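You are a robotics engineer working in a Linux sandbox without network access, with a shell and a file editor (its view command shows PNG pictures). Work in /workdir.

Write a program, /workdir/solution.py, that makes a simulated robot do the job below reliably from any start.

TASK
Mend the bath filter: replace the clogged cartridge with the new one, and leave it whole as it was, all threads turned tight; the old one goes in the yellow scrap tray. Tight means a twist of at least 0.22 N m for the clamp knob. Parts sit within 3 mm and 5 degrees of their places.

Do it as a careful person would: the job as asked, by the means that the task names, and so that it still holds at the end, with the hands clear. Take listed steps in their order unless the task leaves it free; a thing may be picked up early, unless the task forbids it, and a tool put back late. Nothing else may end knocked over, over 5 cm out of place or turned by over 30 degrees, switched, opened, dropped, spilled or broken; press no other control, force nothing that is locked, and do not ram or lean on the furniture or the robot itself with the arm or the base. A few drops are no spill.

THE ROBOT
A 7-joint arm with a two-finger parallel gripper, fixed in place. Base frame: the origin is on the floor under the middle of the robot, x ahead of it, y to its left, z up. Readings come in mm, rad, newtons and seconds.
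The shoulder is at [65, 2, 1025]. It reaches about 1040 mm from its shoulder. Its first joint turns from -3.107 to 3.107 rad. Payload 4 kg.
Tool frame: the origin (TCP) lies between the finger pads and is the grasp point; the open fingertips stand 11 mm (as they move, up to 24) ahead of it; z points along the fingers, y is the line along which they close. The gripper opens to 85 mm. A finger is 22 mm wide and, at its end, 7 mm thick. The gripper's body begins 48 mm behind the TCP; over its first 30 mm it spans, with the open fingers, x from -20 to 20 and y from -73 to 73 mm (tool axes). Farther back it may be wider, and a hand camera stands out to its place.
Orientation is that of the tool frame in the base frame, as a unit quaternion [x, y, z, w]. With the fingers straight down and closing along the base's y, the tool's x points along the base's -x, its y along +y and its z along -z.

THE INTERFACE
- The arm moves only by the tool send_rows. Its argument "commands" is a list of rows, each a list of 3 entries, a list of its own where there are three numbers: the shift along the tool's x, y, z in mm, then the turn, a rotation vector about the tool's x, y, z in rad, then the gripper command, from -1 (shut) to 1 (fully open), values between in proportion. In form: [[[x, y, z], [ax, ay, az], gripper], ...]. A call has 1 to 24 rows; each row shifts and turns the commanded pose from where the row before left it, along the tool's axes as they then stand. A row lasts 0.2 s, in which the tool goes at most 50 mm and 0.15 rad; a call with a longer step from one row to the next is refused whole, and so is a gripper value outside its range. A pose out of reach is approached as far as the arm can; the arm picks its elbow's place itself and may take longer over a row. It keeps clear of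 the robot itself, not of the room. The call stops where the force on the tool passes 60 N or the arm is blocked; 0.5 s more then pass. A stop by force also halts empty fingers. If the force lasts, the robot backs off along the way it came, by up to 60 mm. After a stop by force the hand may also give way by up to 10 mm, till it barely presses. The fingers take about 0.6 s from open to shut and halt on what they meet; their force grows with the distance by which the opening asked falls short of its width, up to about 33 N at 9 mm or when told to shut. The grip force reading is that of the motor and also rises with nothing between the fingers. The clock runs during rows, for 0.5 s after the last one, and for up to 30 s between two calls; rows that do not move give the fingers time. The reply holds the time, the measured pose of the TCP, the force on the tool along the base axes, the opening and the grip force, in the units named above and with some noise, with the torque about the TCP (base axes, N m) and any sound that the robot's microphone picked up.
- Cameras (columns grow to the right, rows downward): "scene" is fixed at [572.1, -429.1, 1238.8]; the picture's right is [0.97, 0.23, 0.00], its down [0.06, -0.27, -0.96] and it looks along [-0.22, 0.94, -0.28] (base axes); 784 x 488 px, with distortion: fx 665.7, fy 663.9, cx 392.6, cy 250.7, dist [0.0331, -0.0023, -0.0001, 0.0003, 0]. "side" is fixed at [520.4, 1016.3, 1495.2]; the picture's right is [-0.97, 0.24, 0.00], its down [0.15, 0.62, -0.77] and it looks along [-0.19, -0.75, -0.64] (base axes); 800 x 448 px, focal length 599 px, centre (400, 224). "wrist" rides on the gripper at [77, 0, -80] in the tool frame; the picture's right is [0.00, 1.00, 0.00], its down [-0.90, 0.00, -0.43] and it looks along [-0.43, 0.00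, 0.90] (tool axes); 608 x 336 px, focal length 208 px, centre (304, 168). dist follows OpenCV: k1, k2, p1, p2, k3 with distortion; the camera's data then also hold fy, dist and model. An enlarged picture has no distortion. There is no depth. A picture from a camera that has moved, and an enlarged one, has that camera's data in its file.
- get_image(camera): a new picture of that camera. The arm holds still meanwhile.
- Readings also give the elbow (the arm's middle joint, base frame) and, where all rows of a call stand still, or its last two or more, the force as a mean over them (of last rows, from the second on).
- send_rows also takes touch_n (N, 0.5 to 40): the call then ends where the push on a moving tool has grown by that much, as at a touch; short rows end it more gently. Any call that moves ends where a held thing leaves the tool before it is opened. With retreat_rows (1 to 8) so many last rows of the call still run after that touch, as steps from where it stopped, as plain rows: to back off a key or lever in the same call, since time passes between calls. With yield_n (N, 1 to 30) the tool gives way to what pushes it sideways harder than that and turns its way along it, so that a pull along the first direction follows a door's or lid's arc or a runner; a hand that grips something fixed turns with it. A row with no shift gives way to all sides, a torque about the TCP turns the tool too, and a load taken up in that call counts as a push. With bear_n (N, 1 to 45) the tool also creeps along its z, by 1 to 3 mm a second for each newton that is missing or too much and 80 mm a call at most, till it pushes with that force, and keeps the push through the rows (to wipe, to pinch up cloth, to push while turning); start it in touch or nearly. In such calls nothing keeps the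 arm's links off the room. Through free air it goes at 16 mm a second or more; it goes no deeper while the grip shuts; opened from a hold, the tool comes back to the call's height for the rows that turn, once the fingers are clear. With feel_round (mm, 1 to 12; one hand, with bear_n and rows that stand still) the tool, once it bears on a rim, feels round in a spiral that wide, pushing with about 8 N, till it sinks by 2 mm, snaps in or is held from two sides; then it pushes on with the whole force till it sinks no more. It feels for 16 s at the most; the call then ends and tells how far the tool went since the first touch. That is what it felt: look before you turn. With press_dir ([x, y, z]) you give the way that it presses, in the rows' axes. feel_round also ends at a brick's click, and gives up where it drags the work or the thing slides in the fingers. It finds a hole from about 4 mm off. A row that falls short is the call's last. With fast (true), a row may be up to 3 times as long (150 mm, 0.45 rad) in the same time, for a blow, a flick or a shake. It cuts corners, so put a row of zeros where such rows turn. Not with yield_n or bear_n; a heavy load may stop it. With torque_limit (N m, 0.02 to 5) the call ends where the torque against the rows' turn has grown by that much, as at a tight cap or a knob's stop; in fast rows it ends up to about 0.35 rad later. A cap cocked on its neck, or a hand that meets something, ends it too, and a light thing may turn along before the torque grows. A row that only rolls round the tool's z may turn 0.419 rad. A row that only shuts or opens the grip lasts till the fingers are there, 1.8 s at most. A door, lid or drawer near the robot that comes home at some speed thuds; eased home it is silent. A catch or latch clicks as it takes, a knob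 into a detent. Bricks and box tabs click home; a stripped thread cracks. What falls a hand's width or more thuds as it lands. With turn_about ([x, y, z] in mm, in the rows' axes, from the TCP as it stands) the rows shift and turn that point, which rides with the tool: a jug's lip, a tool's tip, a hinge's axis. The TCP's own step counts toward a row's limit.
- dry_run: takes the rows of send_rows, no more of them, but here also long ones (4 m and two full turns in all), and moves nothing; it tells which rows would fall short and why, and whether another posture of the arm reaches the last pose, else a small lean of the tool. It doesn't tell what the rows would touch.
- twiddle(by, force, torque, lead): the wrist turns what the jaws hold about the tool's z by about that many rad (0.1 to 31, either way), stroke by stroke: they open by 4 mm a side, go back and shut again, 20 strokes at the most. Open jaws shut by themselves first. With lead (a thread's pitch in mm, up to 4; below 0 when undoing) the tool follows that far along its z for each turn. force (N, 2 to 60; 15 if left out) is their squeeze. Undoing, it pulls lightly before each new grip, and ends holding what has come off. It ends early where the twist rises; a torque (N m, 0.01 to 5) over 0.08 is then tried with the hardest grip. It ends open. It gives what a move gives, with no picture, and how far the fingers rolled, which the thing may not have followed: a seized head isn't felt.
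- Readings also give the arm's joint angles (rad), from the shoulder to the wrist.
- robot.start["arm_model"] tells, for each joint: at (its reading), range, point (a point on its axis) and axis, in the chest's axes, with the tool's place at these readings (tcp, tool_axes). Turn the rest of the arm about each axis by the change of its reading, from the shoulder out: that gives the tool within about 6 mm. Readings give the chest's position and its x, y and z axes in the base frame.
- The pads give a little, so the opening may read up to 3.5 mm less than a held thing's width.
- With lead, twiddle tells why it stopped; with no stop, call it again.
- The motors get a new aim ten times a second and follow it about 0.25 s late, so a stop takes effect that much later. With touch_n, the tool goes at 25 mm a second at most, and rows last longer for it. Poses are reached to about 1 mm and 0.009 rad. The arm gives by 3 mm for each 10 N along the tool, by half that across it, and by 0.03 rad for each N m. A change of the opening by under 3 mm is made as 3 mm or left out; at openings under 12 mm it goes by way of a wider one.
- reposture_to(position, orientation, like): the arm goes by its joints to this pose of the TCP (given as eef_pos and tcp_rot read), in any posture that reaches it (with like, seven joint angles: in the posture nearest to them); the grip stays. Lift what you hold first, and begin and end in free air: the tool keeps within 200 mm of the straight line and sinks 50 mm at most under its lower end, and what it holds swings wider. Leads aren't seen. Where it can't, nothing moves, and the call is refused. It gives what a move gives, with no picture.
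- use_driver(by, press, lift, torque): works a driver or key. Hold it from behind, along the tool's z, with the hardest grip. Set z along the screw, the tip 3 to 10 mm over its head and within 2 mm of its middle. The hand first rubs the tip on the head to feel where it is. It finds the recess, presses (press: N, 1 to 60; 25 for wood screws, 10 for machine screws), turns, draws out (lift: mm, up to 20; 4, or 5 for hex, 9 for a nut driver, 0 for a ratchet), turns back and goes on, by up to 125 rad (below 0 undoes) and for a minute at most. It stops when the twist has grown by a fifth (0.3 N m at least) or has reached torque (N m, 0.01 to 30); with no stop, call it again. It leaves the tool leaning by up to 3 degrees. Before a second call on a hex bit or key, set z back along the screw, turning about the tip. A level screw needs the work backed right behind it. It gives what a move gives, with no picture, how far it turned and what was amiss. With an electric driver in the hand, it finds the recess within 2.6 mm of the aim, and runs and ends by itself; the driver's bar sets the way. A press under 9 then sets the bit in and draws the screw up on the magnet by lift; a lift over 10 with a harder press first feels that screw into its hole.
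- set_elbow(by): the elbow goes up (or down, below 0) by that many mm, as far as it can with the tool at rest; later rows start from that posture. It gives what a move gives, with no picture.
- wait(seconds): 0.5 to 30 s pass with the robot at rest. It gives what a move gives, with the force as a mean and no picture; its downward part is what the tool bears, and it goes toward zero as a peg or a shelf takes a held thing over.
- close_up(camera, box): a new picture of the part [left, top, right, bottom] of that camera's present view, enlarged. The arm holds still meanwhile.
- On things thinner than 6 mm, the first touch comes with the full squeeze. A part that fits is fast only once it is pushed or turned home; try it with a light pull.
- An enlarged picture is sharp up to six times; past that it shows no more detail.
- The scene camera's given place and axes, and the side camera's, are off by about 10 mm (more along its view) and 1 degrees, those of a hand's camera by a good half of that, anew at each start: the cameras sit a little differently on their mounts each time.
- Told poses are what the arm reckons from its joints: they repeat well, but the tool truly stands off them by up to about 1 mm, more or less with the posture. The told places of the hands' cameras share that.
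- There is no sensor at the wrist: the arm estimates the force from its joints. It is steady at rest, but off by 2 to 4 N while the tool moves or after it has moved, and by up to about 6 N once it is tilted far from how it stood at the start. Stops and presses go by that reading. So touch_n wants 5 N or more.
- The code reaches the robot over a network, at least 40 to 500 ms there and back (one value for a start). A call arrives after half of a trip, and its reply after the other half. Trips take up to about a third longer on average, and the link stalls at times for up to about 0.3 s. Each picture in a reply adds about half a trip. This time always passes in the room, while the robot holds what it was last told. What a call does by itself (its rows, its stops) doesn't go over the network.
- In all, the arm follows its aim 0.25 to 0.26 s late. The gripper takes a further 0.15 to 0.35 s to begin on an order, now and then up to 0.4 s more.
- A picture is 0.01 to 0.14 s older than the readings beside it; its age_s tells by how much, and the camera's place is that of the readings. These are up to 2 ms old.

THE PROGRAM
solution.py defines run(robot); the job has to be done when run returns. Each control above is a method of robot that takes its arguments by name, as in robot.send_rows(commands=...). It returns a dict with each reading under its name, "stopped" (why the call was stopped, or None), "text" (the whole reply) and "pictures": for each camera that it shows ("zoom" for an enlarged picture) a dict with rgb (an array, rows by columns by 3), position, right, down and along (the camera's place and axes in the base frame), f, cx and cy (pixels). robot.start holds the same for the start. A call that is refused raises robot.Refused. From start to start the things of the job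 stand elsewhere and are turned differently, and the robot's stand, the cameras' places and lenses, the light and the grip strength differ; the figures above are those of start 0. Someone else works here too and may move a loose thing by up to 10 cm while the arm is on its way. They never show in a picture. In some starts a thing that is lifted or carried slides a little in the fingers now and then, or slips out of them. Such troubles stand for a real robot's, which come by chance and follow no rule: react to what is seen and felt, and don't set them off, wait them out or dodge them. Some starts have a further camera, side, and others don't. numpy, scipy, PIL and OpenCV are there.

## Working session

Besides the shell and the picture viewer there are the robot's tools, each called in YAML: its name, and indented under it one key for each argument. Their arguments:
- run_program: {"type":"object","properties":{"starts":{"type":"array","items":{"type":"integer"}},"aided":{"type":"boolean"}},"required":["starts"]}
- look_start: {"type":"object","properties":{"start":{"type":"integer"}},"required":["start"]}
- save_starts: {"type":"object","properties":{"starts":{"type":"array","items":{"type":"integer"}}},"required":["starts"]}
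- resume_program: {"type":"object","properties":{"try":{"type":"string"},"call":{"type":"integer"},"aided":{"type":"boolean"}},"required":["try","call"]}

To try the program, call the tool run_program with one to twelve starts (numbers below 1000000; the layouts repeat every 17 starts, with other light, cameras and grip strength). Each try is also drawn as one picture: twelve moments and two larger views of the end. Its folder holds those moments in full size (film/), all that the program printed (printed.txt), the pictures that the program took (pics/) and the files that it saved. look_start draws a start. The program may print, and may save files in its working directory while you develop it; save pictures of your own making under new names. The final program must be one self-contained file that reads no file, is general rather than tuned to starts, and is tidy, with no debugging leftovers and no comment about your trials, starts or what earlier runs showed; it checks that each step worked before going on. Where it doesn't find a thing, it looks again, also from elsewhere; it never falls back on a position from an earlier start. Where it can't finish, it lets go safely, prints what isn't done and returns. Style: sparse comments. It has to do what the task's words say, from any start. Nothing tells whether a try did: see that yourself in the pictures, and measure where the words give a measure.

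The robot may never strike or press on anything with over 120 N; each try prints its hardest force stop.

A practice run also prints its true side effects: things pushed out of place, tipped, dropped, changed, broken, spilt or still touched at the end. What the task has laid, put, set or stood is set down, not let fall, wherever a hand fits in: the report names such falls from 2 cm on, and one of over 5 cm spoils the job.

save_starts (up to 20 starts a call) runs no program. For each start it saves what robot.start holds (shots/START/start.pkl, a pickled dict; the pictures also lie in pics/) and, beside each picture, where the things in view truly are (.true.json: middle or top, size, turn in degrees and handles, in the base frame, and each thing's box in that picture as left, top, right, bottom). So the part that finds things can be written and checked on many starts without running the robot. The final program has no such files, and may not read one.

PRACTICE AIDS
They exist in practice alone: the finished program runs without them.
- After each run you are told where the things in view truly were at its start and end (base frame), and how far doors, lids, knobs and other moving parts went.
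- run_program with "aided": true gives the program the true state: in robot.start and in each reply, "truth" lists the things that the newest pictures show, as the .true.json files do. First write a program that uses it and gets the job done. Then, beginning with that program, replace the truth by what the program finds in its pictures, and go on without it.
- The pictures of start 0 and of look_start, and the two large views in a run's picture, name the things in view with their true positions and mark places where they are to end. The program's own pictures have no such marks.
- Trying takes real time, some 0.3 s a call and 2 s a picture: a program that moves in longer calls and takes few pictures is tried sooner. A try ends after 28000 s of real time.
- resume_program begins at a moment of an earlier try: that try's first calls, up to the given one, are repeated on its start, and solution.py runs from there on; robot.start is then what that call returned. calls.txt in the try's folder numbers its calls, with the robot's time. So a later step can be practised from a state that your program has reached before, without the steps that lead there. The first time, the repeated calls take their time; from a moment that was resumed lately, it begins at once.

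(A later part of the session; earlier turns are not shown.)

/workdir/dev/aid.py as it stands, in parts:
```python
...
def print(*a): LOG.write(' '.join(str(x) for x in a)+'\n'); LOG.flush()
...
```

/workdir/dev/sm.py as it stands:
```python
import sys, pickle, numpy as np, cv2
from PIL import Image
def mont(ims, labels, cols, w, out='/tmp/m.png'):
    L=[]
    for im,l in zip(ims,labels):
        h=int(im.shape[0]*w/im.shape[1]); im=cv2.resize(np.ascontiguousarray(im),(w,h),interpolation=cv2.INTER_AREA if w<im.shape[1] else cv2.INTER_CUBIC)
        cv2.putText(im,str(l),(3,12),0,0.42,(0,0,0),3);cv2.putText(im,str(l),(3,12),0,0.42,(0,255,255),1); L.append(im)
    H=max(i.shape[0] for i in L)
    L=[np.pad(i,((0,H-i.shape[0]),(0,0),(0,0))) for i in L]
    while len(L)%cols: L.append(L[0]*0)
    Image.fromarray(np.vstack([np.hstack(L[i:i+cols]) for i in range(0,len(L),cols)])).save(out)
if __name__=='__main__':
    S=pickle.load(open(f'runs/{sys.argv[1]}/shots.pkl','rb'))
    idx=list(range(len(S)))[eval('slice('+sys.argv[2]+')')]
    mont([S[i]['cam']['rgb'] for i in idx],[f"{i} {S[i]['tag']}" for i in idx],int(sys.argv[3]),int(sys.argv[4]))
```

resume_program:
  try: "009_start0"
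  call: 200
  aided: true

```text
start 0: the program ran to its end; ended at 768 s after 320 calls; force stops 0; side effects: bf knob is still touched; picture: runs/014_start0/film.png
truly, at the start (base frame, mm): new cartridge middle [600.0, 332.0, 810.0], turned 74.0 degrees; filter bowl middle [495.0, 453.0, 862.0], turned -45.0 degrees; clamp knob middle [495.0, 453.0, 941.0], turned -45.0 degrees; clogged cartridge middle [495.0, 453.0, 854.0], turned -45.0 degrees; yellow scrap tray top [258.0, 563.0, 764.0], turned -41.0 degrees
truly, at the end (base frame, mm): new cartridge middle [491.0, 454.0, 854.0], turned 75.0 degrees; filter bowl middle [491.0, 454.0, 862.0], turned -61.0 degrees; clamp knob middle [490.0, 455.0, 941.0], turned -108.0 degrees; clogged cartridge middle [259.0, 562.0, 814.0], turned -20.0 degrees; yellow scrap tray top [259.0, 563.0, 764.0], turned -41.0 degrees; filter base middle [490.0, 455.0, 850.0], turned -61.0 degrees; yellow scrap tray middle [259.0, 563.0, 777.0], turned -41.0 degrees; sponge middle [778.0, 453.0, 776.0]; stained cotton rag middle [677.0, 697.0, 763.0], its own corners [[432.0, 668.0, 767.0], [690.0, 468.0, 764.0], [900.0, 718.0, 765.0], [642.0, 918.0, 763.0]], 100% lying open
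(-31.0, 941.0)], (0.11, 0.02)]
step [494.4, 453.1, 957.6] F [1.8, -1.8, 1.5] 40.8 j7 0.122 None {} [[(-37.0, 941.0)], (0.14, 0.01)]
step [494.3, 453.0, 957.5] F [0.8, -4.4, 1.3] 40.8 j7 0.033 None {} [[(-42.0, 941.0)], (-0.04, 0.02)]
step [494.2, 453.1, 957.4] F [0.2, -3.3, 1.2] 40.8 j7 -0.051 None {} [[(-47.0, 941.0)], (0.11, 0.01)]
step [494.2, 453.1, 957.4] F [-1.3, -1.8, 1.8] 40.8 j7 -0.133 None {} [[(-52.0, 941.0)], (0.11, 0.01)]
step [494.1, 453.1, 957.4] F [-2.0, -4.1, 1.3] 40.8 j7 -0.218 None {} [[(-57.0, 941.0)], (0.09, 0.15)]
step [494.2, 453.4, 957.6] F [-4.3, -2.5, 1.1] 40.8 j7 -0.304 None {} [[(-61.0, 941.0)], (0.01, 0.14)]
step [494.3, 453.6, 957.3] F [0.1, -3.3, 1.2] 40.4 j7 -0.386 None {} [[(-66.0, 941.0)], (0.13, 0.13)]
step [494.1, 453.8, 957.3] F [-0.5, -3.9, 0.5] 40.8 j7 -0.471 None {} [[(-71.0, 941.0)], (0.21, 0.16)]
step [494.6, 453.9, 956.9] F [1.0, 1.7, -0.4] 40.8 j7 -0.545 None {} [[(-75.0, 941.0)], (0.24, 0.08)]
step [495.3, 453.4, 956.2] F [3.6, -0.2, 0.7] 40.8 j7 -0.63 None {} [[(-80.0, 941.0)], (0.22, 0.17)]
step [494.2, 453.1, 956.4] F [-1.0, -5.5, 0.7] 40.8 j7 -0.726 None {} [[(-85.0, 941.0)], (0.31, 0.1)]
step [493.0, 453.9, 956.3] F [-2.3, -5.6, 1.1] 40.8 j7 -0.805 None {} [[(-89.0, 941.0)], (0.35, 0.15)]
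step [494.3, 453.9, 956.3] F [0.6, 1.1, -2.5] 40.8 j7 -0.888 None {} [[(-94.0, 941.0)], (0.31, 0.27)]
step [492.7, 453.7, 956.3] F [-2.4, -4.6, 0.9] 40.8 j7 -0.963 None {} [[(-98.0, 941.0)], (0.33, 0.15)]
step [494.5, 453.8, 956.5] F [-1.2, -2.9, 0.9] 41.6 j7 -1.056 None {} [[(-99.0, 941.0)], (0.31, 0.17)]
step [495.6, 453.8, 956.1] F [1.4, -1.2, -2.6] 42.0 j7 -1.131 None {} [[(-99.0, 941.0)], (0.07, 0.11)]
step [494.7, 452.8, 955.7] F [2.0, -3.8, -2.1] 42.0 j7 -1.216 None {} [[(-101.0, 941.0)], (0.24, 0.15)]
step [495.0, 452.6, 956.0] F [0.5, -5.1, -1.3] 41.6 j7 -1.307 None {} [[(-102.0, 941.0)], (0.11, 0.19)]
step [493.8, 452.9, 955.9] F [3.0, -2.8, -1.7] 41.2 j7 -1.395 None {} [[(-101.0, 941.0)], (0.11, 0.16)]
step [493.0, 453.0, 956.1] F [1.4, -5.0, -1.4] 40.4 j7 -1.47 None {} [[(-102.0, 941.0)], (0.27, 0.11)]
step [492.7, 453.4, 956.1] F [-2.6, -4.8, 0.7] 40.8 j7 -1.543 None {} [[(-104.0, 941.0)], (0.49, 0.16)]
step [493.7, 452.8, 956.1] F [-2.2, -0.9, -2.3] 41.6 j7 -1.642 None {} [[(-106.0, 941.0)], (0.35, 0.14)]
step [494.1, 451.8, 955.8] F [-2.3, -5.3, 1.1] 41.6 j7 -1.73 None {} [[(-107.0, 941.0)], (0.33, 0.07)]
step [493.6, 451.6, 955.6] F [-1.3, -6.4, 1.1] 42.0 j7 -1.812 None {} [[(-108.0, 941.0)], (0.35, 0.14)]
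```

```bash
cd /workdir; cut -c1-220 runs/014_start0/printed.txt | head -24
```

```text
turn [494.6, 453.5, 958.3] F [0.7, -3.0, 0.5] 41.6 j7 -1.778 None {} [(-141.0, 942.0)]
turn [494.5, 453.6, 957.8] F [-0.5, 0.2, 1.2] 41.6 j7 -1.775 None {} [(38.0, 941.0)]
turn [494.5, 453.8, 957.9] F [1.0, -1.3, 2.1] 41.6 j7 0.051 None {} [(-2.0, 941.0)]
shut [494.6, 453.2, 957.8] F [-0.2, -3.4, 0.5] 40.8 j7 0.707 None {} [[(-2.0, 941.0)], (0.05, 0.01)]
step [494.7, 453.3, 957.8] F [1.2, -2.6, 0.5] 40.8 j7 0.627 None {} [[(-7.0, 941.0)], (0.06, 0.02)]
step [494.6, 453.3, 957.8] F [2.4, 0.2, 2.1] 40.8 j7 0.543 None {} [[(-12.0, 941.0)], (0.03, 0.02)]
step [494.6, 453.2, 957.8] F [2.5, -2.0, 2.5] 40.8 j7 0.456 None {} [[(-17.0, 941.0)], (0.04, 0.01)]
step [494.5, 453.3, 957.8] F [0.2, -1.6, 1.9] 40.8 j7 0.372 None {} [[(-22.0, 941.0)], (0.07, 0.01)]
step [494.5, 453.3, 957.8] F [1.4, 0.0, 0.7] 40.8 j7 0.291 None {} [[(-26.0, 941.0)], (0.03, 0.01)]
step [494.5, 453.2, 957.7] F [1.5, -3.1, 1.7] 40.8 j7 0.211 None {} [[(-31.0, 941.0)], (0.11, 0.02)]
step [494.4, 453.1, 957.6] F [1.8, -1.8, 1.5] 40.8 j7 0.122 None {} [[(-37.0, 941.0)], (0.14, 0.01)]
step [494.3, 453.0, 957.5] F [0.8, -4.4, 1.3] 40.8 j7 0.033 None {} [[(-42.0, 941.0)], (-0.04, 0.02)]
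step [494.2, 453.1, 957.4] F [0.2, -3.3, 1.2] 40.8 j7 -0.051 None {} [[(-47.0, 941.0)], (0.11, 0.01)]
step [494.2, 453.1, 957.4] F [-1.3, -1.8, 1.8] 40.8 j7 -0.133 None {} [[(-52.0, 941.0)], (0.11, 0.01)]
step [494.1, 453.1, 957.4] F [-2.0, -4.1, 1.3] 40.8 j7 -0.218 None {} [[(-57.0, 941.0)], (0.09, 0.15)]
step [494.2, 453.4, 957.6] F [-4.3, -2.5, 1.1] 40.8 j7 -0.304 None {} [[(-61.0, 941.0)], (0.01, 0.14)]
step [494.3, 453.6, 957.3] F [0.1, -3.3, 1.2] 40.4 j7 -0.386 None {} [[(-66.0, 941.0)], (0.13, 0.13)]
step [494.1, 453.8, 957.3] F [-0.5, -3.9, 0.5] 40.8 j7 -0.471 None {} [[(-71.0, 941.0)], (0.21, 0.16)]
step [494.6, 453.9, 956.9] F [1.0, 1.7, -0.4] 40.8 j7 -0.545 None {} [[(-75.0, 941.0)], (0.24, 0.08)]
step [495.3, 453.4, 956.2] F [3.6, -0.2, 0.7] 40.8 j7 -0.63 None {} [[(-80.0, 941.0)], (0.22, 0.17)]
step [494.2, 453.1, 956.4] F [-1.0, -5.5, 0.7] 40.8 j7 -0.726 None {} [[(-85.0, 941.0)], (0.31, 0.1)]
step [493.0, 453.9, 956.3] F [-2.3, -5.6, 1.1] 40.8 j7 -0.805 None {} [[(-89.0, 941.0)], (0.35, 0.15)]
step [494.3, 453.9, 956.3] F [0.6, 1.1, -2.5] 40.8 j7 -0.888 None {} [[(-94.0, 941.0)], (0.31, 0.27)]
step [492.7, 453.7, 956.3] F [-2.4, -4.6, 0.9] 40.8 j7 -0.963 None {} [[(-98.0, 941.0)], (0.33, 0.15)]
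```

```bash
cd /workdir; sed -n 1,24p runs/009_start0/calls.txt; grep -n "" runs/009_start0/printed.txt | sed -n 1,16p | cut -c1-200; cat > solution.py <<'EOF'
import numpy as np
Z=[0,0,0]
def run(robot):
    def show(tag,l,extra=''):
        print(tag, l['eef_pos'], 'F',l['force'], l['opening'], 'j7',l['joint angles'][6], l['stopped'], {k:v for k,v in l.items() if 'sound' in k or 'heard' in k}, extra)
    def yaw():
        r=robot.get_image(camera='wrist')
        return [(t['yaw'],t['centre']) for t in r['truth'] if t['name'] in ('clamp knob','filter bowl')]
    def tq(n=16):
        t=[robot.wait(seconds=0.5)['wrist_torque'][2] for _ in range(n)]
        return round(float(np.mean(t)),2), round(float(np.std(t)),2)
    l=robot.send_rows(commands=[[Z,Z,0.3]]); show('open',l,[yaw(),tq()])
    l=robot.send_rows(commands=[[Z,Z,-1]]*2); show('shut',l,[yaw(),tq()])
    for k in range(16):
        l=robot.send_rows(commands=[[Z,[0,0,0.07],-1],[Z,Z,-1]]); show('step',l,[yaw(),tq()])
    l=robot.send_rows(commands=[[Z,Z,0.3]]); show('open',l,[yaw(),tq()])
    l=robot.send_rows(commands=[[Z,Z,-1]]*2); show('shut',l,[yaw(),tq()])
    for k in range(16):
        l=robot.send_rows(commands=[[Z,[0,0,-0.09],-1],[Z,Z,-1]]); show('back',l,[yaw(),tq()])
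EOF
```

```text
1 8.1 s reposture_to
2 8.2 s get_image
3 9.3 s send_rows
4 9.4 s close_up
5 10.9 s send_rows
6 11.0 s close_up
7 14.7 s send_rows
8 14.8 s close_up
9 18.5 s send_rows
10 22.1 s send_rows
11 22.2 s close_up
12 25.9 s send_rows
13 26.1 s close_up
14 28.4 s send_rows
15 29.7 s send_rows
16 30.7 s send_rows
17 30.8 s close_up
18 35.3 s send_rows
19 36.4 s send_rows
20 40.4 s send_rows
21 44.9 s send_rows
22 45.9 s send_rows
23 49.9 s send_rows
24 54.4 s send_rows
1:survey t 8.1 p [453.8, 409.3, 1129.5] F [-0.4, -0.7, 1.9] T [-0.05, 0.0, 0.02] open 85.2 0.1 j [0.75, 0.36, -0.08, 1.21, 0.04, 1.22, -0.02] {}
2:go [ 495.  453. 1064.] t 9.3 p [494.8, 453.1, 1064.5] F [0.2, -1.7, 2.0] T [0.24, 0.04, 0.12] open 85.2 0.0 j [0.76, 0.49, -0.08, 1.23, 0.05, 1.02, -0.03] {}
3:go [ 495.  453. 1014.] t 10.9 p [495.0, 453.2, 1013.7] F [0.4, -0.1, 1.2] T [0.11, -0.01, 0.16] open 85.2 0.0 j [0.79, 0.85, -0.06, 0.66, 0.04, 1.63, -0.02] {}
4:go [495. 453. 984.] t 14.7 p [495.1, 452.9, 983.9] F [1.2, 0.5, 2.3] T [0.0, 0.2, 0.11] open 85.2 0.0 j [0.66, 0.88, -0.43, 0.75, 0.33, 1.56, 1.86] {}
5:go [495. 453. 984.] t 18.5 p [494.3, 453.4, 983.8] F [0.5, -0.1, 1.0] T [0.1, -0.03, 0.15] open 85.2 0.1 j [0.78, 0.84, -0.05, 0.76, 0.04, 1.53, -0.01] {}
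6:go [495. 453. 984.] t 22.1 p [494.5, 453.1, 983.7] F [0.3, -0.1, 1.2] T [0.15, -0.06, 0.2] open 85.2 0.1 j [0.92, 0.84, 0.32, 0.78, -0.24, 1.54, -1.88] {}
7:go [495. 453. 984.] t 25.9 p [494.9, 452.4, 984.0] F [-0.4, -0.7, 1.1] T [0.18, 0.02, 0.26] open 85.2 0.0 j [0.78, 0.84, -0.07, 0.77, 0.05, 1.53, -0.02] {}
8:go [495. 453. 984.] t 28.4 p [494.5, 453.6, 983.2] F [-0.8, 0.2, 1.3] T [0.21, -0.17, 0.01] open 85.2 0.1 j [0.85, 0.84, 0.13, 0.77, -0.1, 1.54, -1.02] {}
9:grip t 29.7 p [494.7, 453.4, 983.6] F [-0.7, 0.0, 1.5] T [0.17, -0.1, -0.1] open 58.0 0.0 j [0.85, 0.84, 0.13, 0.77, -0.1, 1.54, -1.02] {}
10:go [495. 453. 958.] t 30.7 p [494.9, 452.9, 957.8] F [-0.1, -0.9, 2.3] T [0.09, -0.04, 0.19] open 58.0 0.0 j [0.85, 0.85, 0.13, 0.84, -0.1, 1.46, -1.02] {}
11:turn t 35.3 p [493.5, 453.7, 959.0] F [-1.8, 1.5, 3.3] T [0.21, 0.08, -0.03] open 42.0 32.5 j [0.51, 0.99, -0.94, 0.82, 0.74, 1.58, 1.74] {}
12:pull t 36.4 p [493.5, 453.8, 959.0] F [-1.5, 1.9, -0.8] T [0.28, -0.01, -0.02] open 42.0 32.5 j [0.52, 0.99, -0.94, 0.82, 0.74, 1.58, 1.74] {}
13:turn t 44.9 p [493.4, 453.8, 960.3] F [-2.0, 1.3, 1.8] T [0.13, 0.08, 0.09] open 42.0 32.6 j [0.52, 0.98, -0.92, 0.82, 0.72, 1.58, 1.75] {}
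14:pull t 45.9 p [493.4, 453.8, 960.3] F [-1.4, 2.5, -2.5] T [0.14, 0.01, 0.09] open 42.0 32.7 j [0.52, 0.98, -0.92, 0.82, 0.72, 1.58, 1.75] {}
15:turn t 54.4 p [493.5, 453.8, 960.3] F [-2.5, 0.7, 2.7] T [0.2, 0.15, 0.12] open 42.0 32.8 j [0.52, 0.98, -0.91, 0.82, 0.72, 1.58, 1.76] {}
16:pull t 55.4 p [493.5, 453.8, 960.3] F [-2.2, 1.4, -1.5] T [0.21, 0.12, 0.14] open 42.0 32.3 j [0.52, 0.98, -0.91, 0.82, 0.72, 1.58, 1.76] {}
```

resume_program:
  try: "009_start0"
  call: 17
  aided: true

```text
start 0: the program ran to its end; ended at 722 s after 648 calls; force stops 0; side effects: bf knob is still touched; picture: runs/015_start0/film.png
truly, at the start (base frame, mm): new cartridge middle [600.0, 332.0, 810.0], turned 74.0 degrees; filter bowl middle [495.0, 453.0, 862.0], turned -45.0 degrees; clamp knob middle [495.0, 453.0, 941.0], turned -45.0 degrees; clogged cartridge middle [495.0, 453.0, 854.0], turned -45.0 degrees; yellow scrap tray top [258.0, 563.0, 764.0], turned -41.0 degrees
truly, at the end (base frame, mm): new cartridge middle [600.0, 332.0, 810.0], turned 74.0 degrees; filter bowl middle [494.0, 453.0, 862.0], turned -45.0 degrees; clamp knob middle [494.0, 453.0, 941.0], turned -12.0 degrees; clogged cartridge middle [494.0, 453.0, 854.0], turned -45.0 degrees; yellow scrap tray top [258.0, 563.0, 764.0], turned -41.0 degrees; filter base middle [494.0, 453.0, 850.0], turned -45.0 degrees; yellow scrap tray middle [258.0, 563.0, 777.0], turned -41.0 degrees; sponge middle [778.0, 453.0, 776.0]; stained cotton rag middle [677.0, 697.0, 763.0], its own corners [[432.0, 668.0, 767.0], [690.0, 468.0, 764.0], [900.0, 718.0, 765.0], [642.0, 918.0, 763.0]], 100% lying open
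.054 None {} [[(-46.0, [495.0, 453.0, 862.0]), (-88.0, [495.0, 453.0, 941.0])], (0.33, 0.18)]
back [494.8, 452.6, 957.2] F [-1.7, -2.9, 1.1] 40.8 j7 -1.974 None {} [[(-46.0, [495.0, 453.0, 862.0]), (-88.0, [495.0, 453.0, 941.0])], (0.19, 0.22)]
back [494.9, 452.5, 957.7] F [-0.1, -0.3, 1.0] 40.4 j7 -1.906 None {} [[(-46.0, [495.0, 453.0, 862.0]), (-85.0, [495.0, 453.0, 941.0])], (-0.05, 0.19)]
back [495.0, 452.6, 956.5] F [1.2, 1.0, 1.1] 40.8 j7 -1.82 None {} [[(-46.0, [495.0, 453.0, 862.0]), (-81.0, [495.0, 453.0, 941.0])], (0.02, 0.08)]
back [495.1, 452.7, 956.2] F [-3.3, -2.7, 1.8] 40.8 j7 -1.733 None {} [[(-45.0, [495.0, 453.0, 862.0]), (-75.0, [495.0, 453.0, 941.0])], (-0.0, 0.11)]
back [495.2, 452.8, 956.2] F [0.8, 1.0, -6.8] 40.8 j7 -1.646 None {} [[(-45.0, [495.0, 453.0, 862.0]), (-70.0, [495.0, 453.0, 941.0])], (0.04, 0.05)]
back [495.3, 453.0, 956.3] F [-0.6, -0.6, -6.8] 40.8 j7 -1.566 None {} [[(-45.0, [495.0, 453.0, 862.0]), (-65.0, [495.0, 453.0, 941.0])], (0.03, 0.08)]
back [495.4, 453.2, 956.4] F [0.9, 0.4, -7.2] 40.8 j7 -1.477 None {} [[(-45.0, [495.0, 453.0, 862.0]), (-59.0, [495.0, 453.0, 941.0])], (0.09, 0.05)]
back [495.5, 453.4, 956.4] F [1.9, 0.2, -5.1] 40.8 j7 -1.395 None {} [[(-45.0, [495.0, 453.0, 862.0]), (-54.0, [495.0, 453.0, 941.0])], (0.14, 0.03)]
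back [495.5, 453.5, 956.4] F [2.9, -0.4, -5.5] 40.4 j7 -1.307 None {} [[(-45.0, [494.0, 453.0, 862.0]), (-49.0, [494.0, 453.0, 941.0])], (0.13, 0.01)]
back [495.6, 453.6, 956.4] F [3.7, 1.7, -4.4] 40.4 j7 -1.225 None {} [[(-45.0, [494.0, 453.0, 862.0]), (-43.0, [494.0, 453.0, 941.0])], (-0.01, 0.01)]
back [495.4, 453.7, 956.5] F [3.7, 2.3, -4.2] 40.4 j7 -1.143 None {} [[(-45.0, [494.0, 453.0, 862.0]), (-38.0, [494.0, 453.0, 941.0])], (0.01, 0.01)]
back [495.2, 453.9, 956.4] F [3.9, 2.1, -4.6] 40.4 j7 -1.059 None {} [[(-45.0, [494.0, 453.0, 862.0]), (-33.0, [494.0, 453.0, 941.0])], (0.01, 0.01)]
back [495.2, 454.0, 956.4] F [1.4, 1.8, -5.8] 40.4 j7 -0.97 None {} [[(-45.0, [494.0, 453.0, 862.0]), (-27.0, [494.0, 453.0, 941.0])], (0.03, 0.02)]
back [495.2, 454.0, 956.5] F [-0.6, 1.0, -5.1] 40.4 j7 -0.888 None {} [[(-45.0, [494.0, 453.0, 862.0]), (-23.0, [494.0, 453.0, 941.0])], (-0.04, 0.01)]
back [495.2, 454.2, 956.5] F [0.8, 3.1, -5.5] 40.4 j7 -0.805 None {} [[(-45.0, [494.0, 453.0, 862.0]), (-17.0, [494.0, 453.0, 941.0])], (0.04, 0.01)]
back [495.1, 454.2, 956.5] F [0.8, 3.6, -5.3] 40.4 j7 -0.728 None {} [[(-45.0, [494.0, 453.0, 862.0]), (-12.0, [494.0, 453.0, 941.0])], (0.0, 0.01)]
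```

```bash
cd /workdir; cut -c1-220 runs/015_start0/printed.txt | head -22
```

```text
open [494.7, 452.7, 957.6] F [-0.2, -0.9, 2.4] 55.2 j7 -1.016 None {} [[(-45.0, [495.0, 453.0, 862.0]), (-45.0, [495.0, 453.0, 941.0])], (0.19, 0.01)]
shut [494.9, 453.7, 958.0] F [0.2, 1.6, 2.1] 42.0 j7 -1.016 None {} [[(-45.0, [495.0, 453.0, 862.0]), (-45.0, [495.0, 453.0, 941.0])], (0.23, 0.01)]
step [494.9, 453.6, 958.0] F [0.1, 2.0, 1.7] 42.0 j7 -1.077 None {} [[(-45.0, [495.0, 453.0, 862.0]), (-49.0, [495.0, 453.0, 941.0])], (0.23, 0.01)]
step [494.9, 453.5, 958.0] F [0.0, 0.7, 1.5] 42.0 j7 -1.141 None {} [[(-45.0, [495.0, 453.0, 862.0]), (-53.0, [495.0, 453.0, 941.0])], (0.2, 0.02)]
step [494.9, 453.5, 958.0] F [-0.3, 0.7, 1.8] 42.0 j7 -1.206 None {} [[(-45.0, [495.0, 453.0, 862.0]), (-57.0, [495.0, 453.0, 941.0])], (0.15, 0.03)]
step [494.7, 453.4, 957.9] F [0.7, 0.4, 2.2] 42.0 j7 -1.271 None {} [[(-45.0, [495.0, 453.0, 862.0]), (-60.0, [495.0, 453.0, 941.0])], (0.25, 0.04)]
step [494.6, 453.4, 957.8] F [-0.3, -0.3, 3.2] 42.0 j7 -1.333 None {} [[(-45.0, [495.0, 453.0, 862.0]), (-64.0, [495.0, 453.0, 941.0])], (0.14, 0.05)]
step [494.7, 453.2, 957.1] F [-0.9, -1.2, 1.3] 42.0 j7 -1.4 None {} [[(-45.0, [495.0, 452.0, 862.0]), (-68.0, [495.0, 452.0, 941.0])], (0.09, 0.08)]
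step [494.8, 453.1, 957.1] F [-0.7, -2.4, 1.7] 42.0 j7 -1.463 None {} [[(-45.0, [495.0, 452.0, 862.0]), (-71.0, [495.0, 452.0, 941.0])], (0.1, 0.09)]
step [494.8, 453.0, 957.0] F [-1.0, -0.3, 1.8] 41.6 j7 -1.524 None {} [[(-45.0, [495.0, 452.0, 862.0]), (-72.0, [495.0, 452.0, 941.0])], (0.06, 0.1)]
step [494.4, 453.3, 957.5] F [-1.4, -0.3, 2.0] 41.2 j7 -1.593 None {} [[(-45.0, [495.0, 453.0, 862.0]), (-71.0, [495.0, 453.0, 941.0])], (-0.0, 0.07)]
step [495.0, 452.6, 957.6] F [-0.3, -1.0, 2.7] 40.8 j7 -1.651 None {} [[(-45.0, [495.0, 452.0, 862.0]), (-70.0, [495.0, 452.0, 941.0])], (0.11, 0.13)]
step [494.8, 452.8, 957.1] F [2.9, -0.9, 1.3] 40.4 j7 -1.716 None {} [[(-45.0, [495.0, 453.0, 862.0]), (-73.0, [495.0, 453.0, 941.0])], (0.16, 0.17)]
step [494.7, 452.7, 957.2] F [1.3, 0.2, 1.6] 40.8 j7 -1.777 None {} [[(-45.0, [495.0, 453.0, 862.0]), (-76.0, [495.0, 453.0, 941.0])], (0.23, 0.18)]
step [494.7, 452.6, 957.5] F [-1.2, -1.8, 1.1] 40.8 j7 -1.841 None {} [[(-45.0, [495.0, 453.0, 862.0]), (-80.0, [495.0, 453.0, 941.0])], (0.35, 0.19)]
step [494.9, 452.6, 957.3] F [-1.5, -1.6, 1.5] 40.8 j7 -1.906 None {} [[(-45.0, [495.0, 453.0, 862.0]), (-83.0, [495.0, 453.0, 941.0])], (0.35, 0.19)]
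step [494.5, 453.0, 958.9] F [-1.9, -4.4, 2.0] 40.8 j7 -1.963 None {} [[(-45.0, [495.0, 453.0, 862.0]), (-87.0, [495.0, 453.0, 941.0])], (0.47, 0.17)]
step [494.6, 452.1, 958.6] F [-2.4, -1.7, 0.2] 41.2 j7 -2.035 None {} [[(-46.0, [495.0, 453.0, 862.0]), (-88.0, [495.0, 453.0, 941.0])], (0.24, 0.15)]
open [494.7, 452.4, 957.6] F [0.1, 0.1, 1.2] 55.2 j7 -2.056 None {} [[(-46.0, [495.0, 453.0, 862.0]), (-88.0, [495.0, 453.0, 941.0])], (0.11, 0.01)]
shut [494.6, 452.4, 957.4] F [-0.1, 0.0, 1.7] 41.6 j7 -2.054 None {} [[(-46.0, [495.0, 453.0, 862.0]), (-88.0, [495.0, 453.0, 941.0])], (0.33, 0.18)]
back [494.8, 452.6, 957.2] F [-1.7, -2.9, 1.1] 40.8 j7 -1.974 None {} [[(-46.0, [495.0, 453.0, 862.0]), (-88.0, [495.0, 453.0, 941.0])], (0.19, 0.22)]
back [494.9, 452.5, 957.7] F [-0.1, -0.3, 1.0] 40.4 j7 -1.906 None {} [[(-46.0, [495.0, 453.0, 862.0]), (-85.0, [495.0, 453.0, 941.0])], (-0.05, 0.19)]
```

```bash
cd /workdir; cat > solution.py <<'EOF'
import numpy as np
Z=[0,0,0]
def run(robot):
    def show(tag,l,extra=''):
        print(tag, l['eef_pos'][2], 'F',l['force'], l['opening'], 'j7',l['joint angles'][6], l['stopped'], {k:v for k,v in l.items() if 'sound' in k or 'heard' in k or 'crack' in k}, extra)
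    def yaw():
        r=robot.get_image(camera='wrist')
        return [t['yaw'] for t in r['truth'] if t['name'] in ('clamp knob','filter bowl')]
    def tq(n=12):
        t=[robot.wait(seconds=0.5)['wrist_torque'][2] for _ in range(n)]
        return round(float(np.mean(t)),2), round(float(np.std(t)),2)
    l=robot.send_rows(commands=[[Z,Z,0.3]]+[[Z,[0,0,-0.262],0.3]]*9); show('open',l,[yaw(),tq()])
    l=robot.send_rows(commands=[[Z,Z,-1]]*2); show('shut',l,[yaw(),tq()])
    l=robot.send_rows(commands=[[Z,Z,-1]]*8, bear_n=18); show('bear',l,[yaw(),tq()])
    for k in range(32):
        l=robot.send_rows(commands=[[Z,[0,0,0.12],-1],[Z,Z,-1]]); show('step',l,[yaw(),tq()])
EOF
```

```text
(no output)
```

resume_program:
  try: "009_start0"
  call: 17
  aided: true

```text
start 0: the program ran to its end; ended at 547 s after 490 calls; force stops 0; side effects: bf knob is still touched; picture: runs/016_start0/film.png
truly, at the start (base frame, mm): new cartridge middle [600.0, 332.0, 810.0], turned 74.0 degrees; filter bowl middle [495.0, 453.0, 862.0], turned -45.0 degrees; clamp knob middle [495.0, 453.0, 941.0], turned -45.0 degrees; clogged cartridge middle [495.0, 453.0, 854.0], turned -45.0 degrees; yellow scrap tray top [258.0, 563.0, 764.0], turned -41.0 degrees
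truly, at the end (base frame, mm): new cartridge middle [600.0, 332.0, 810.0], turned 74.0 degrees; filter bowl middle [499.0, 436.0, 864.0], turned -48.0 degrees; clamp knob middle [500.0, 435.0, 943.0], turned -94.0 degrees; clogged cartridge middle [499.0, 436.0, 856.0], turned -48.0 degrees; yellow scrap tray top [258.0, 563.0, 764.0], turned -41.0 degrees; filter base middle [499.0, 436.0, 852.0], turned -48.0 degrees; yellow scrap tray middle [258.0, 563.0, 777.0], turned -41.0 degrees; sponge middle [778.0, 453.0, 776.0]; stained cotton rag middle [677.0, 697.0, 763.0], its own corners [[432.0, 668.0, 767.0], [690.0, 468.0, 764.0], [900.0, 718.0, 765.0], [642.0, 918.0, 763.0]], 100% lying open
3.4, 16.9] 40.4 j7 0.548 None {} [[-45.0, -71.0], (0.24, 0.08)]
step 955.8 F [-0.4, -3.9, 15.0] 40.4 j7 0.44 None {} [[-45.0, -78.0], (0.33, 0.15)]
step 954.8 F [-2.8, -3.2, 11.6] 40.8 j7 0.332 None {} [[-45.0, -83.0], (0.42, 0.14)]
step 954.3 F [-2.0, -4.6, 13.8] 40.8 j7 0.22 None {} [[-45.0, -88.0], (0.46, 0.18)]
step 953.0 F [0.5, -1.3, 11.6] 41.6 j7 0.105 None {} [[-45.0, -89.0], (0.34, 0.14)]
step 952.2 F [-0.3, -0.5, 9.3] 41.6 j7 -0.007 None {} [[-45.0, -90.0], (0.09, 0.18)]
step 951.2 F [-1.6, 0.7, 9.0] 41.2 j7 -0.134 None {} [[-45.0, -90.0], (0.23, 0.14)]
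step 950.7 F [0.1, 0.6, 7.8] 40.4 j7 -0.246 None {} [[-45.0, -90.0], (0.35, 0.14)]
step 949.8 F [1.1, 1.9, 4.9] 41.2 j7 -0.347 None {} [[-45.0, -91.0], (0.46, 0.14)]
step 947.7 F [0.4, 0.0, 4.4] 41.6 j7 -0.463 None {} [[-45.0, -92.0], (0.17, 0.15)]
step 946.3 F [-3.9, 0.9, 5.0] 41.6 j7 -0.578 None {} [[-45.0, -92.0], (0.1, 0.1)]
step 944.7 F [-1.9, 3.0, 1.6] 40.8 j7 -0.696 None {} [[-45.0, -92.0], (-0.11, 0.13)]
step 944.3 F [-3.4, 0.9, 2.0] 40.4 j7 -0.784 None {} [[-45.0, -92.0], (0.3, 0.18)]
step 943.9 F [-1.0, 1.3, 1.0] 41.2 j7 -0.902 None {} [[-47.0, -94.0], (0.3, 0.11)]
step 945.0 F [-1.4, 3.0, 0.0] 41.6 j7 -1.012 None {} [[-48.0, -95.0], (0.26, 0.18)]
step 945.2 F [-1.1, 3.3, 2.6] 41.6 j7 -1.129 None {} [[-49.0, -96.0], (0.12, 0.16)]
step 945.4 F [-1.6, 4.7, 2.3] 40.8 j7 -1.246 None {} [[-49.0, -96.0], (-0.19, 0.11)]
step 945.4 F [0.0, 8.2, 2.0] 40.4 j7 -1.347 None {} [[-50.0, -97.0], (0.38, 0.08)]
step 945.3 F [2.3, 7.7, 2.5] 40.8 j7 -1.459 None {} [[-52.0, -99.0], (0.48, 0.09)]
step 945.3 F [2.0, 10.0, 0.9] 40.8 j7 -1.581 None {} [[-52.0, -100.0], (0.29, 0.05)]
step 945.7 F [1.1, 9.8, 1.0] 40.0 j7 -1.689 None {} [[-54.0, -101.0], (0.35, 0.05)]
step 947.2 F [1.8, 10.8, 0.2] 39.2 j7 -1.798 None {} [[-56.0, -103.0], (0.34, 0.06)]
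step 947.8 F [1.4, 12.0, 1.0] 37.6 j7 -1.911 None {} [[-55.0, -102.0], (0.26, 0.02)]
step 948.6 F [1.5, 12.8, 1.4] 35.6 j7 -2.026 None {} [[-55.0, -103.0], (0.33, 0.02)]
step 952.7 F [-1.3, 15.5, 5.8] 0.0 j7 -2.135 None {} [[-49.0, -96.0], (0.09, 0.01)]
step 952.1 F [-1.0, 14.5, 6.3] 0.0 j7 -2.246 None {} [[-48.0, -95.0], (0.06, 0.01)]
step 951.8 F [-1.5, 15.8, 4.5] 0.0 j7 -2.358 None {} [[-48.0, -95.0], (0.09, 0.01)]
step 948.8 F [-1.1, 8.6, -3.9] 0.0 j7 -2.464 stopped in row 2: the held thing left the tool; the commanded pose is now the measured one {} [[-48.0, -95.0], (0.18, 0.01)]
step 949.0 F [0.0, 9.3, -4.4] 0.0 j7 -2.571 None {} [[-48.0, -95.0], (0.05, 0.01)]
```

```bash
cd /workdir; cut -c1-220 runs/016_start0/printed.txt | head -18
```

```text
open 957.3 F [-0.6, -0.2, 1.4] 55.2 j7 0.984 None {} [[-45.0, -45.0], (0.14, 0.01)]
shut 958.0 F [-0.5, -0.8, 1.5] 40.4 j7 0.981 None {} [[-45.0, -45.0], (0.11, 0.01)]
bear 958.0 F [-1.7, -3.1, 17.3] 40.4 j7 0.981 None {} [[-45.0, -45.0], (0.15, 0.01)]
step 957.9 F [-2.7, -3.3, 16.9] 40.4 j7 0.871 None {} [[-45.0, -52.0], (0.16, 0.02)]
step 957.9 F [-1.8, -4.5, 18.4] 40.4 j7 0.763 None {} [[-45.0, -58.0], (0.07, 0.08)]
step 957.8 F [-2.0, -3.6, 16.9] 40.4 j7 0.653 None {} [[-45.0, -65.0], (0.21, 0.09)]
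step 956.9 F [-1.5, -3.4, 16.9] 40.4 j7 0.548 None {} [[-45.0, -71.0], (0.24, 0.08)]
step 955.8 F [-0.4, -3.9, 15.0] 40.4 j7 0.44 None {} [[-45.0, -78.0], (0.33, 0.15)]
step 954.8 F [-2.8, -3.2, 11.6] 40.8 j7 0.332 None {} [[-45.0, -83.0], (0.42, 0.14)]
step 954.3 F [-2.0, -4.6, 13.8] 40.8 j7 0.22 None {} [[-45.0, -88.0], (0.46, 0.18)]
step 953.0 F [0.5, -1.3, 11.6] 41.6 j7 0.105 None {} [[-45.0, -89.0], (0.34, 0.14)]
step 952.2 F [-0.3, -0.5, 9.3] 41.6 j7 -0.007 None {} [[-45.0, -90.0], (0.09, 0.18)]
step 951.2 F [-1.6, 0.7, 9.0] 41.2 j7 -0.134 None {} [[-45.0, -90.0], (0.23, 0.14)]
step 950.7 F [0.1, 0.6, 7.8] 40.4 j7 -0.246 None {} [[-45.0, -90.0], (0.35, 0.14)]
step 949.8 F [1.1, 1.9, 4.9] 41.2 j7 -0.347 None {} [[-45.0, -91.0], (0.46, 0.14)]
step 947.7 F [0.4, 0.0, 4.4] 41.6 j7 -0.463 None {} [[-45.0, -92.0], (0.17, 0.15)]
step 946.3 F [-3.9, 0.9, 5.0] 41.6 j7 -0.578 None {} [[-45.0, -92.0], (0.1, 0.1)]
step 944.7 F [-1.9, 3.0, 1.6] 40.8 j7 -0.696 None {} [[-45.0, -92.0], (-0.11, 0.13)]
```

```bash
cd /workdir; cat > solution.py <<'EOF'
import numpy as np
Z=[0,0,0]
def run(robot):
    def show(tag,l,extra=''):
        print(tag, l['eef_pos'], 'T',l['wrist_torque'][2], l['opening'], 'j7',l['joint angles'][6], (l['stopped'] or '')[:30], {k:v for k,v in l.items() if 'sound' in k or 'heard' in k or 'crack' in k}, extra)
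    def yaw():
        r=robot.get_image(camera='wrist')
        return [t['yaw'] for t in r['truth'] if t['name'] in ('clamp knob','filter bowl')]
    l=robot.send_rows(commands=[[Z,Z,0.3]]+[[Z,[0,0,-0.262],0.3]]*5); show('open',l,[yaw()])
    l=robot.send_rows(commands=[[Z,Z,-1]]*2); show('shut',l,[yaw()])
    for rate in (0.04,0.1):
      for lim in (0.15,0.2,0.25,0.3,0.35,0.4,0.5,0.6):
        n=int(1.0/rate) if rate>0.05 else 24
        l=robot.send_rows(commands=[[Z,[0,0,rate],-1]]*n, torque_limit=lim); y=yaw(); show(f'lim {lim} {rate}',l,y)
        d=np.radians(y[1]-y[0]-10)
        l=robot.send_rows(commands=[[Z,[0,0,d/4],-1]]*4)
        l=robot.send_rows(commands=[[Z,Z,0.3]]); l=robot.send_rows(commands=[[Z,Z,-1]]*2); y=yaw()
        if lim>0.38: show('   back',l,y)
EOF
```

```text
(no output)
```

resume_program:
  try: "009_start0"
  call: 17
  aided: true

```text
start 0: the program ran to its end; ended at 162 s after 100 calls; force stops 0; side effects: bf knob is still touched; picture: runs/017_start0/film.png
truly, at the start (base frame, mm): new cartridge middle [600.0, 332.0, 810.0], turned 74.0 degrees; filter bowl middle [495.0, 453.0, 862.0], turned -45.0 degrees; clamp knob middle [495.0, 453.0, 941.0], turned -45.0 degrees; clogged cartridge middle [495.0, 453.0, 854.0], turned -45.0 degrees; yellow scrap tray top [258.0, 563.0, 764.0], turned -41.0 degrees
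truly, at the end (base frame, mm): new cartridge middle [600.0, 332.0, 810.0], turned 74.0 degrees; filter bowl middle [495.0, 453.0, 862.0], turned -45.0 degrees; clamp knob middle [495.0, 453.0, 941.0], turned -34.0 degrees; clogged cartridge middle [495.0, 453.0, 854.0], turned -45.0 degrees; yellow scrap tray top [258.0, 563.0, 764.0], turned -41.0 degrees; filter base middle [495.0, 453.0, 850.0], turned -45.0 degrees; yellow scrap tray middle [258.0, 563.0, 777.0], turned -41.0 degrees; sponge middle [778.0, 453.0, 776.0]; stained cotton rag middle [677.0, 697.0, 763.0], its own corners [[432.0, 668.0, 767.0], [690.0, 468.0, 764.0], [900.0, 718.0, 765.0], [642.0, 918.0, 763.0]], 100% lying open
open [494.9, 452.6, 958.1] T 0.24 55.2 j7 -0.054  {} [[-45.0, -45.0]]
shut [494.1, 453.4, 958.3] T 0.04 40.4 j7 -0.054  {} [[-45.0, -45.0]]
lim 0.15 0.04 [494.1, 453.4, 958.3] T -0.03 40.4 j7 -0.138 stopped in row 3: the torque g {} [-45.0, -50.0]
lim 0.2 0.04 [494.1, 453.4, 958.4] T 0.03 40.4 j7 -0.012 stopped in row 5: the torque g {} [-45.0, -43.0]
lim 0.25 0.04 [494.1, 453.4, 958.5] T 0.03 40.4 j7 -0.086 stopped in row 8: the torque g {} [-45.0, -47.0]
lim 0.3 0.04 [494.0, 453.6, 958.3] T -0.19 40.4 j7 -0.391 stopped in row 15: the torque  {} [-45.0, -66.0]
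lim 0.35 0.04 [494.0, 453.6, 958.1] T 0.01 40.4 j7 -0.375 stopped in row 14: the torque  {} [-45.0, -65.0]
lim 0.4 0.04 [494.0, 453.6, 957.8] T -0.24 40.8 j7 -0.389 stopped in row 16: the torque  {} [-45.0, -66.0]
   back [494.1, 453.4, 958.0] T 0.07 40.4 j7 0.131  {} [-45.0, -35.0]
lim 0.5 0.04 [494.0, 453.6, 957.6] T -0.19 40.8 j7 -0.408 stopped in row 16: the torque  {} [-45.0, -67.0]
   back [494.1, 453.4, 957.6] T 0.01 40.4 j7 0.12  {} [-45.0, -36.0]
lim 0.6 0.04 [494.0, 453.6, 957.3] T 0.01 40.8 j7 -0.398 stopped in row 15: the torque  {} [-45.0, -67.0]
   back [494.1, 453.2, 957.5] T 0.0 40.8 j7 0.138  {} [-45.0, -35.0]
lim 0.15 0.1 [494.0, 453.3, 957.4] T 0.13 40.8 j7 0.054 stopped in row 3: the torque g {} [-45.0, -40.0]
lim 0.2 0.1 [493.9, 453.4, 957.4] T 0.03 40.4 j7 -0.265 stopped in row 6: the torque g {} [-45.0, -60.0]
lim 0.25 0.1 [493.9, 453.4, 957.4] T -0.08 40.4 j7 -0.279 stopped in row 6: the torque g {} [-45.0, -61.0]
lim 0.3 0.1 [493.9, 453.4, 957.7] T -0.16 40.4 j7 -0.309 stopped in row 6: the torque g {} [-45.0, -64.0]
lim 0.35 0.1 [493.8, 453.2, 957.7] T -0.13 40.4 j7 -0.424 stopped in row 7: the torque g {} [-45.0, -71.0]
lim 0.4 0.1 [493.7, 453.2, 957.9] T -0.27 40.4 j7 -0.38 stopped in row 8: the torque g {} [-45.0, -69.0]
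   back [494.0, 452.8, 958.1] T 0.08 40.4 j7 0.194  {} [-45.0, -35.0]
lim 0.5 0.1 [493.5, 453.1, 958.0] T -0.14 40.4 j7 -0.405 stopped in row 7: the torque g {} [-45.0, -71.0]
   back [494.1, 453.2, 958.3] T 0.11 40.4 j7 0.194  {} [-45.0, -34.0]
lim 0.6 0.1 [493.8, 453.5, 958.0] T -0.08 40.8 j7 -0.496 stopped in row 8: the torque g {} [-45.0, -77.0]
   back [494.0, 453.3, 958.2] T 0.05 40.4 j7 0.204  {} [-45.0, -34.0]
```

```bash
cd /workdir; cut -c1-220 runs/017_start0/printed.txt | head -8
```

```text
open [494.9, 452.6, 958.1] T 0.24 55.2 j7 -0.054  {} [[-45.0, -45.0]]
shut [494.1, 453.4, 958.3] T 0.04 40.4 j7 -0.054  {} [[-45.0, -45.0]]
lim 0.15 0.04 [494.1, 453.4, 958.3] T -0.03 40.4 j7 -0.138 stopped in row 3: the torque g {} [-45.0, -50.0]
lim 0.2 0.04 [494.1, 453.4, 958.4] T 0.03 40.4 j7 -0.012 stopped in row 5: the torque g {} [-45.0, -43.0]
lim 0.25 0.04 [494.1, 453.4, 958.5] T 0.03 40.4 j7 -0.086 stopped in row 8: the torque g {} [-45.0, -47.0]
lim 0.3 0.04 [494.0, 453.6, 958.3] T -0.19 40.4 j7 -0.391 stopped in row 15: the torque  {} [-45.0, -66.0]
lim 0.35 0.04 [494.0, 453.6, 958.1] T 0.01 40.4 j7 -0.375 stopped in row 14: the torque  {} [-45.0, -65.0]
lim 0.4 0.04 [494.0, 453.6, 957.8] T -0.24 40.8 j7 -0.389 stopped in row 16: the torque  {} [-45.0, -66.0]
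```

```bash
cd /workdir; cat > /tmp/a.py <<'EOF'
import pickle,sys,glob
sys.path.insert(0,'dev')
from sm import mont
S=pickle.load(open('runs/010_start5/shots.pkl','rb'))
print([(i,s['tag'],s['cam']['rgb'].shape,round(s['cam']['f'])) for i,s in enumerate(S)])
print({k:(v if k!='rgb' else v.shape) for k,v in S[1]['cam'].items()})
idx=[1,4,6,len(S)-5,len(S)-4,len(S)-3]
mont([S[i]['cam']['rgb'] for i in idx],[S[i]['tag'] for i in idx],2,900)
EOF
python /tmp/a.py
```

```text
[(0, 'survey', (336, 608, 3), 208), (1, 'cal', (336, 608, 3), 1129), (2, 'cal', (336, 608, 3), 839), (3, 'cal', (336, 608, 3), 693), (4, 'cal', (336, 608, 3), 692), (5, 'cal', (336, 608, 3), 696), (6, 'atknob', (336, 608, 3), 522), (7, 'knob0', (336, 608, 3), 389), (8, 'knob1', (336, 608, 3), 391), (9, 'over', (336, 608, 3), 391), (10, 'low', (336, 608, 3), 391), (11, 'parked knob', (336, 608, 3), 208), (12, 'high filter bowl', (336, 608, 3), 208), (13, 'pre filter bowl', (336, 608, 3), 603), (14, 'at filter bowl', (336, 608, 3), 429), (15, 'got filter bowl', (336, 608, 3), 394), (16, 'up filter bowl', (336, 608, 3), 394), (17, 'over', (336, 608, 3), 394), (18, 'low', (336, 608, 3), 394), (19, 'parked bowl', (336, 608, 3), 208), (20, 'high clogged cartridge', (336, 608, 3), 208), (21, 'pre clogged cartridge', (336, 608, 3), 606), (22, 'at clogged cartridge', (336, 608, 3), 376), (23, 'got clogged cartridge', (336, 608, 3), 394), (24, 'up clogged cartridge', (336, 608, 3), 393), (25, 'tray', (336, 608, 3), 208), (26, 'over', (336, 608, 3), 393), (27, 'low', (336, 608, 3), 394), (28, 'parked old', (336, 608, 3), 208), (29, 'high new cartridge', (336, 608, 3), 208), (30, 'pre new cartridge', (336, 608, 3), 609), (31, 'at new cartridge', (336, 608, 3), 380), (32, 'got new cartridge', (336, 608, 3), 393), (33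, 'up new cartridge', (336, 608, 3), 393), (34, 'over stud', (336, 608, 3), 393), (35, 'on stud', (336, 608, 3), 393), (36, 'seated', (336, 608, 3), 394), (37, 'fitted', (336, 608, 3), 663), (38, 'high filter bowl', (336, 608, 3), 208), (39, 'pre filter bowl', (336, 608, 3), 606), (40, 'at filter bowl', (336, 608, 3), 428), (41, 'got filter bowl', (336, 608, 3), 393), (42, 'up filter bowl', (336, 608, 3), 394), (43, 'over stud', (336, 608, 3), 393), (44, 'on stud', (336, 608, 3), 393), (45, 'seated', (336, 608, 3), 393), (46, 'fitted', (336, 608, 3), 578), (47, 'high clamp knob', (336, 608, 3), 208), (48, 'pre clamp knob', (336, 608, 3), 597), (49, 'at clamp knob', (336, 608, 3), 400), (50, 'got clamp knob', (336, 608, 3), 391), (51, 'lost', (336, 608, 3), 208), (52, 'lost', (488, 784, 3), 666)]
{'position': array([ 488.3,  373.1, 1167.9]), 'right': array([ 0.6618, -0.7496,  0.0017]), 'down': array([-0.7489, -0.661 ,  0.0471]), 'along': array([-0.0342, -0.0325, -0.9989]), 'f': 1128.7, 'cx': 304.0, 'cy': 16.3, 'age_s': 0.101, 'rgb': (336, 608, 3)}
```

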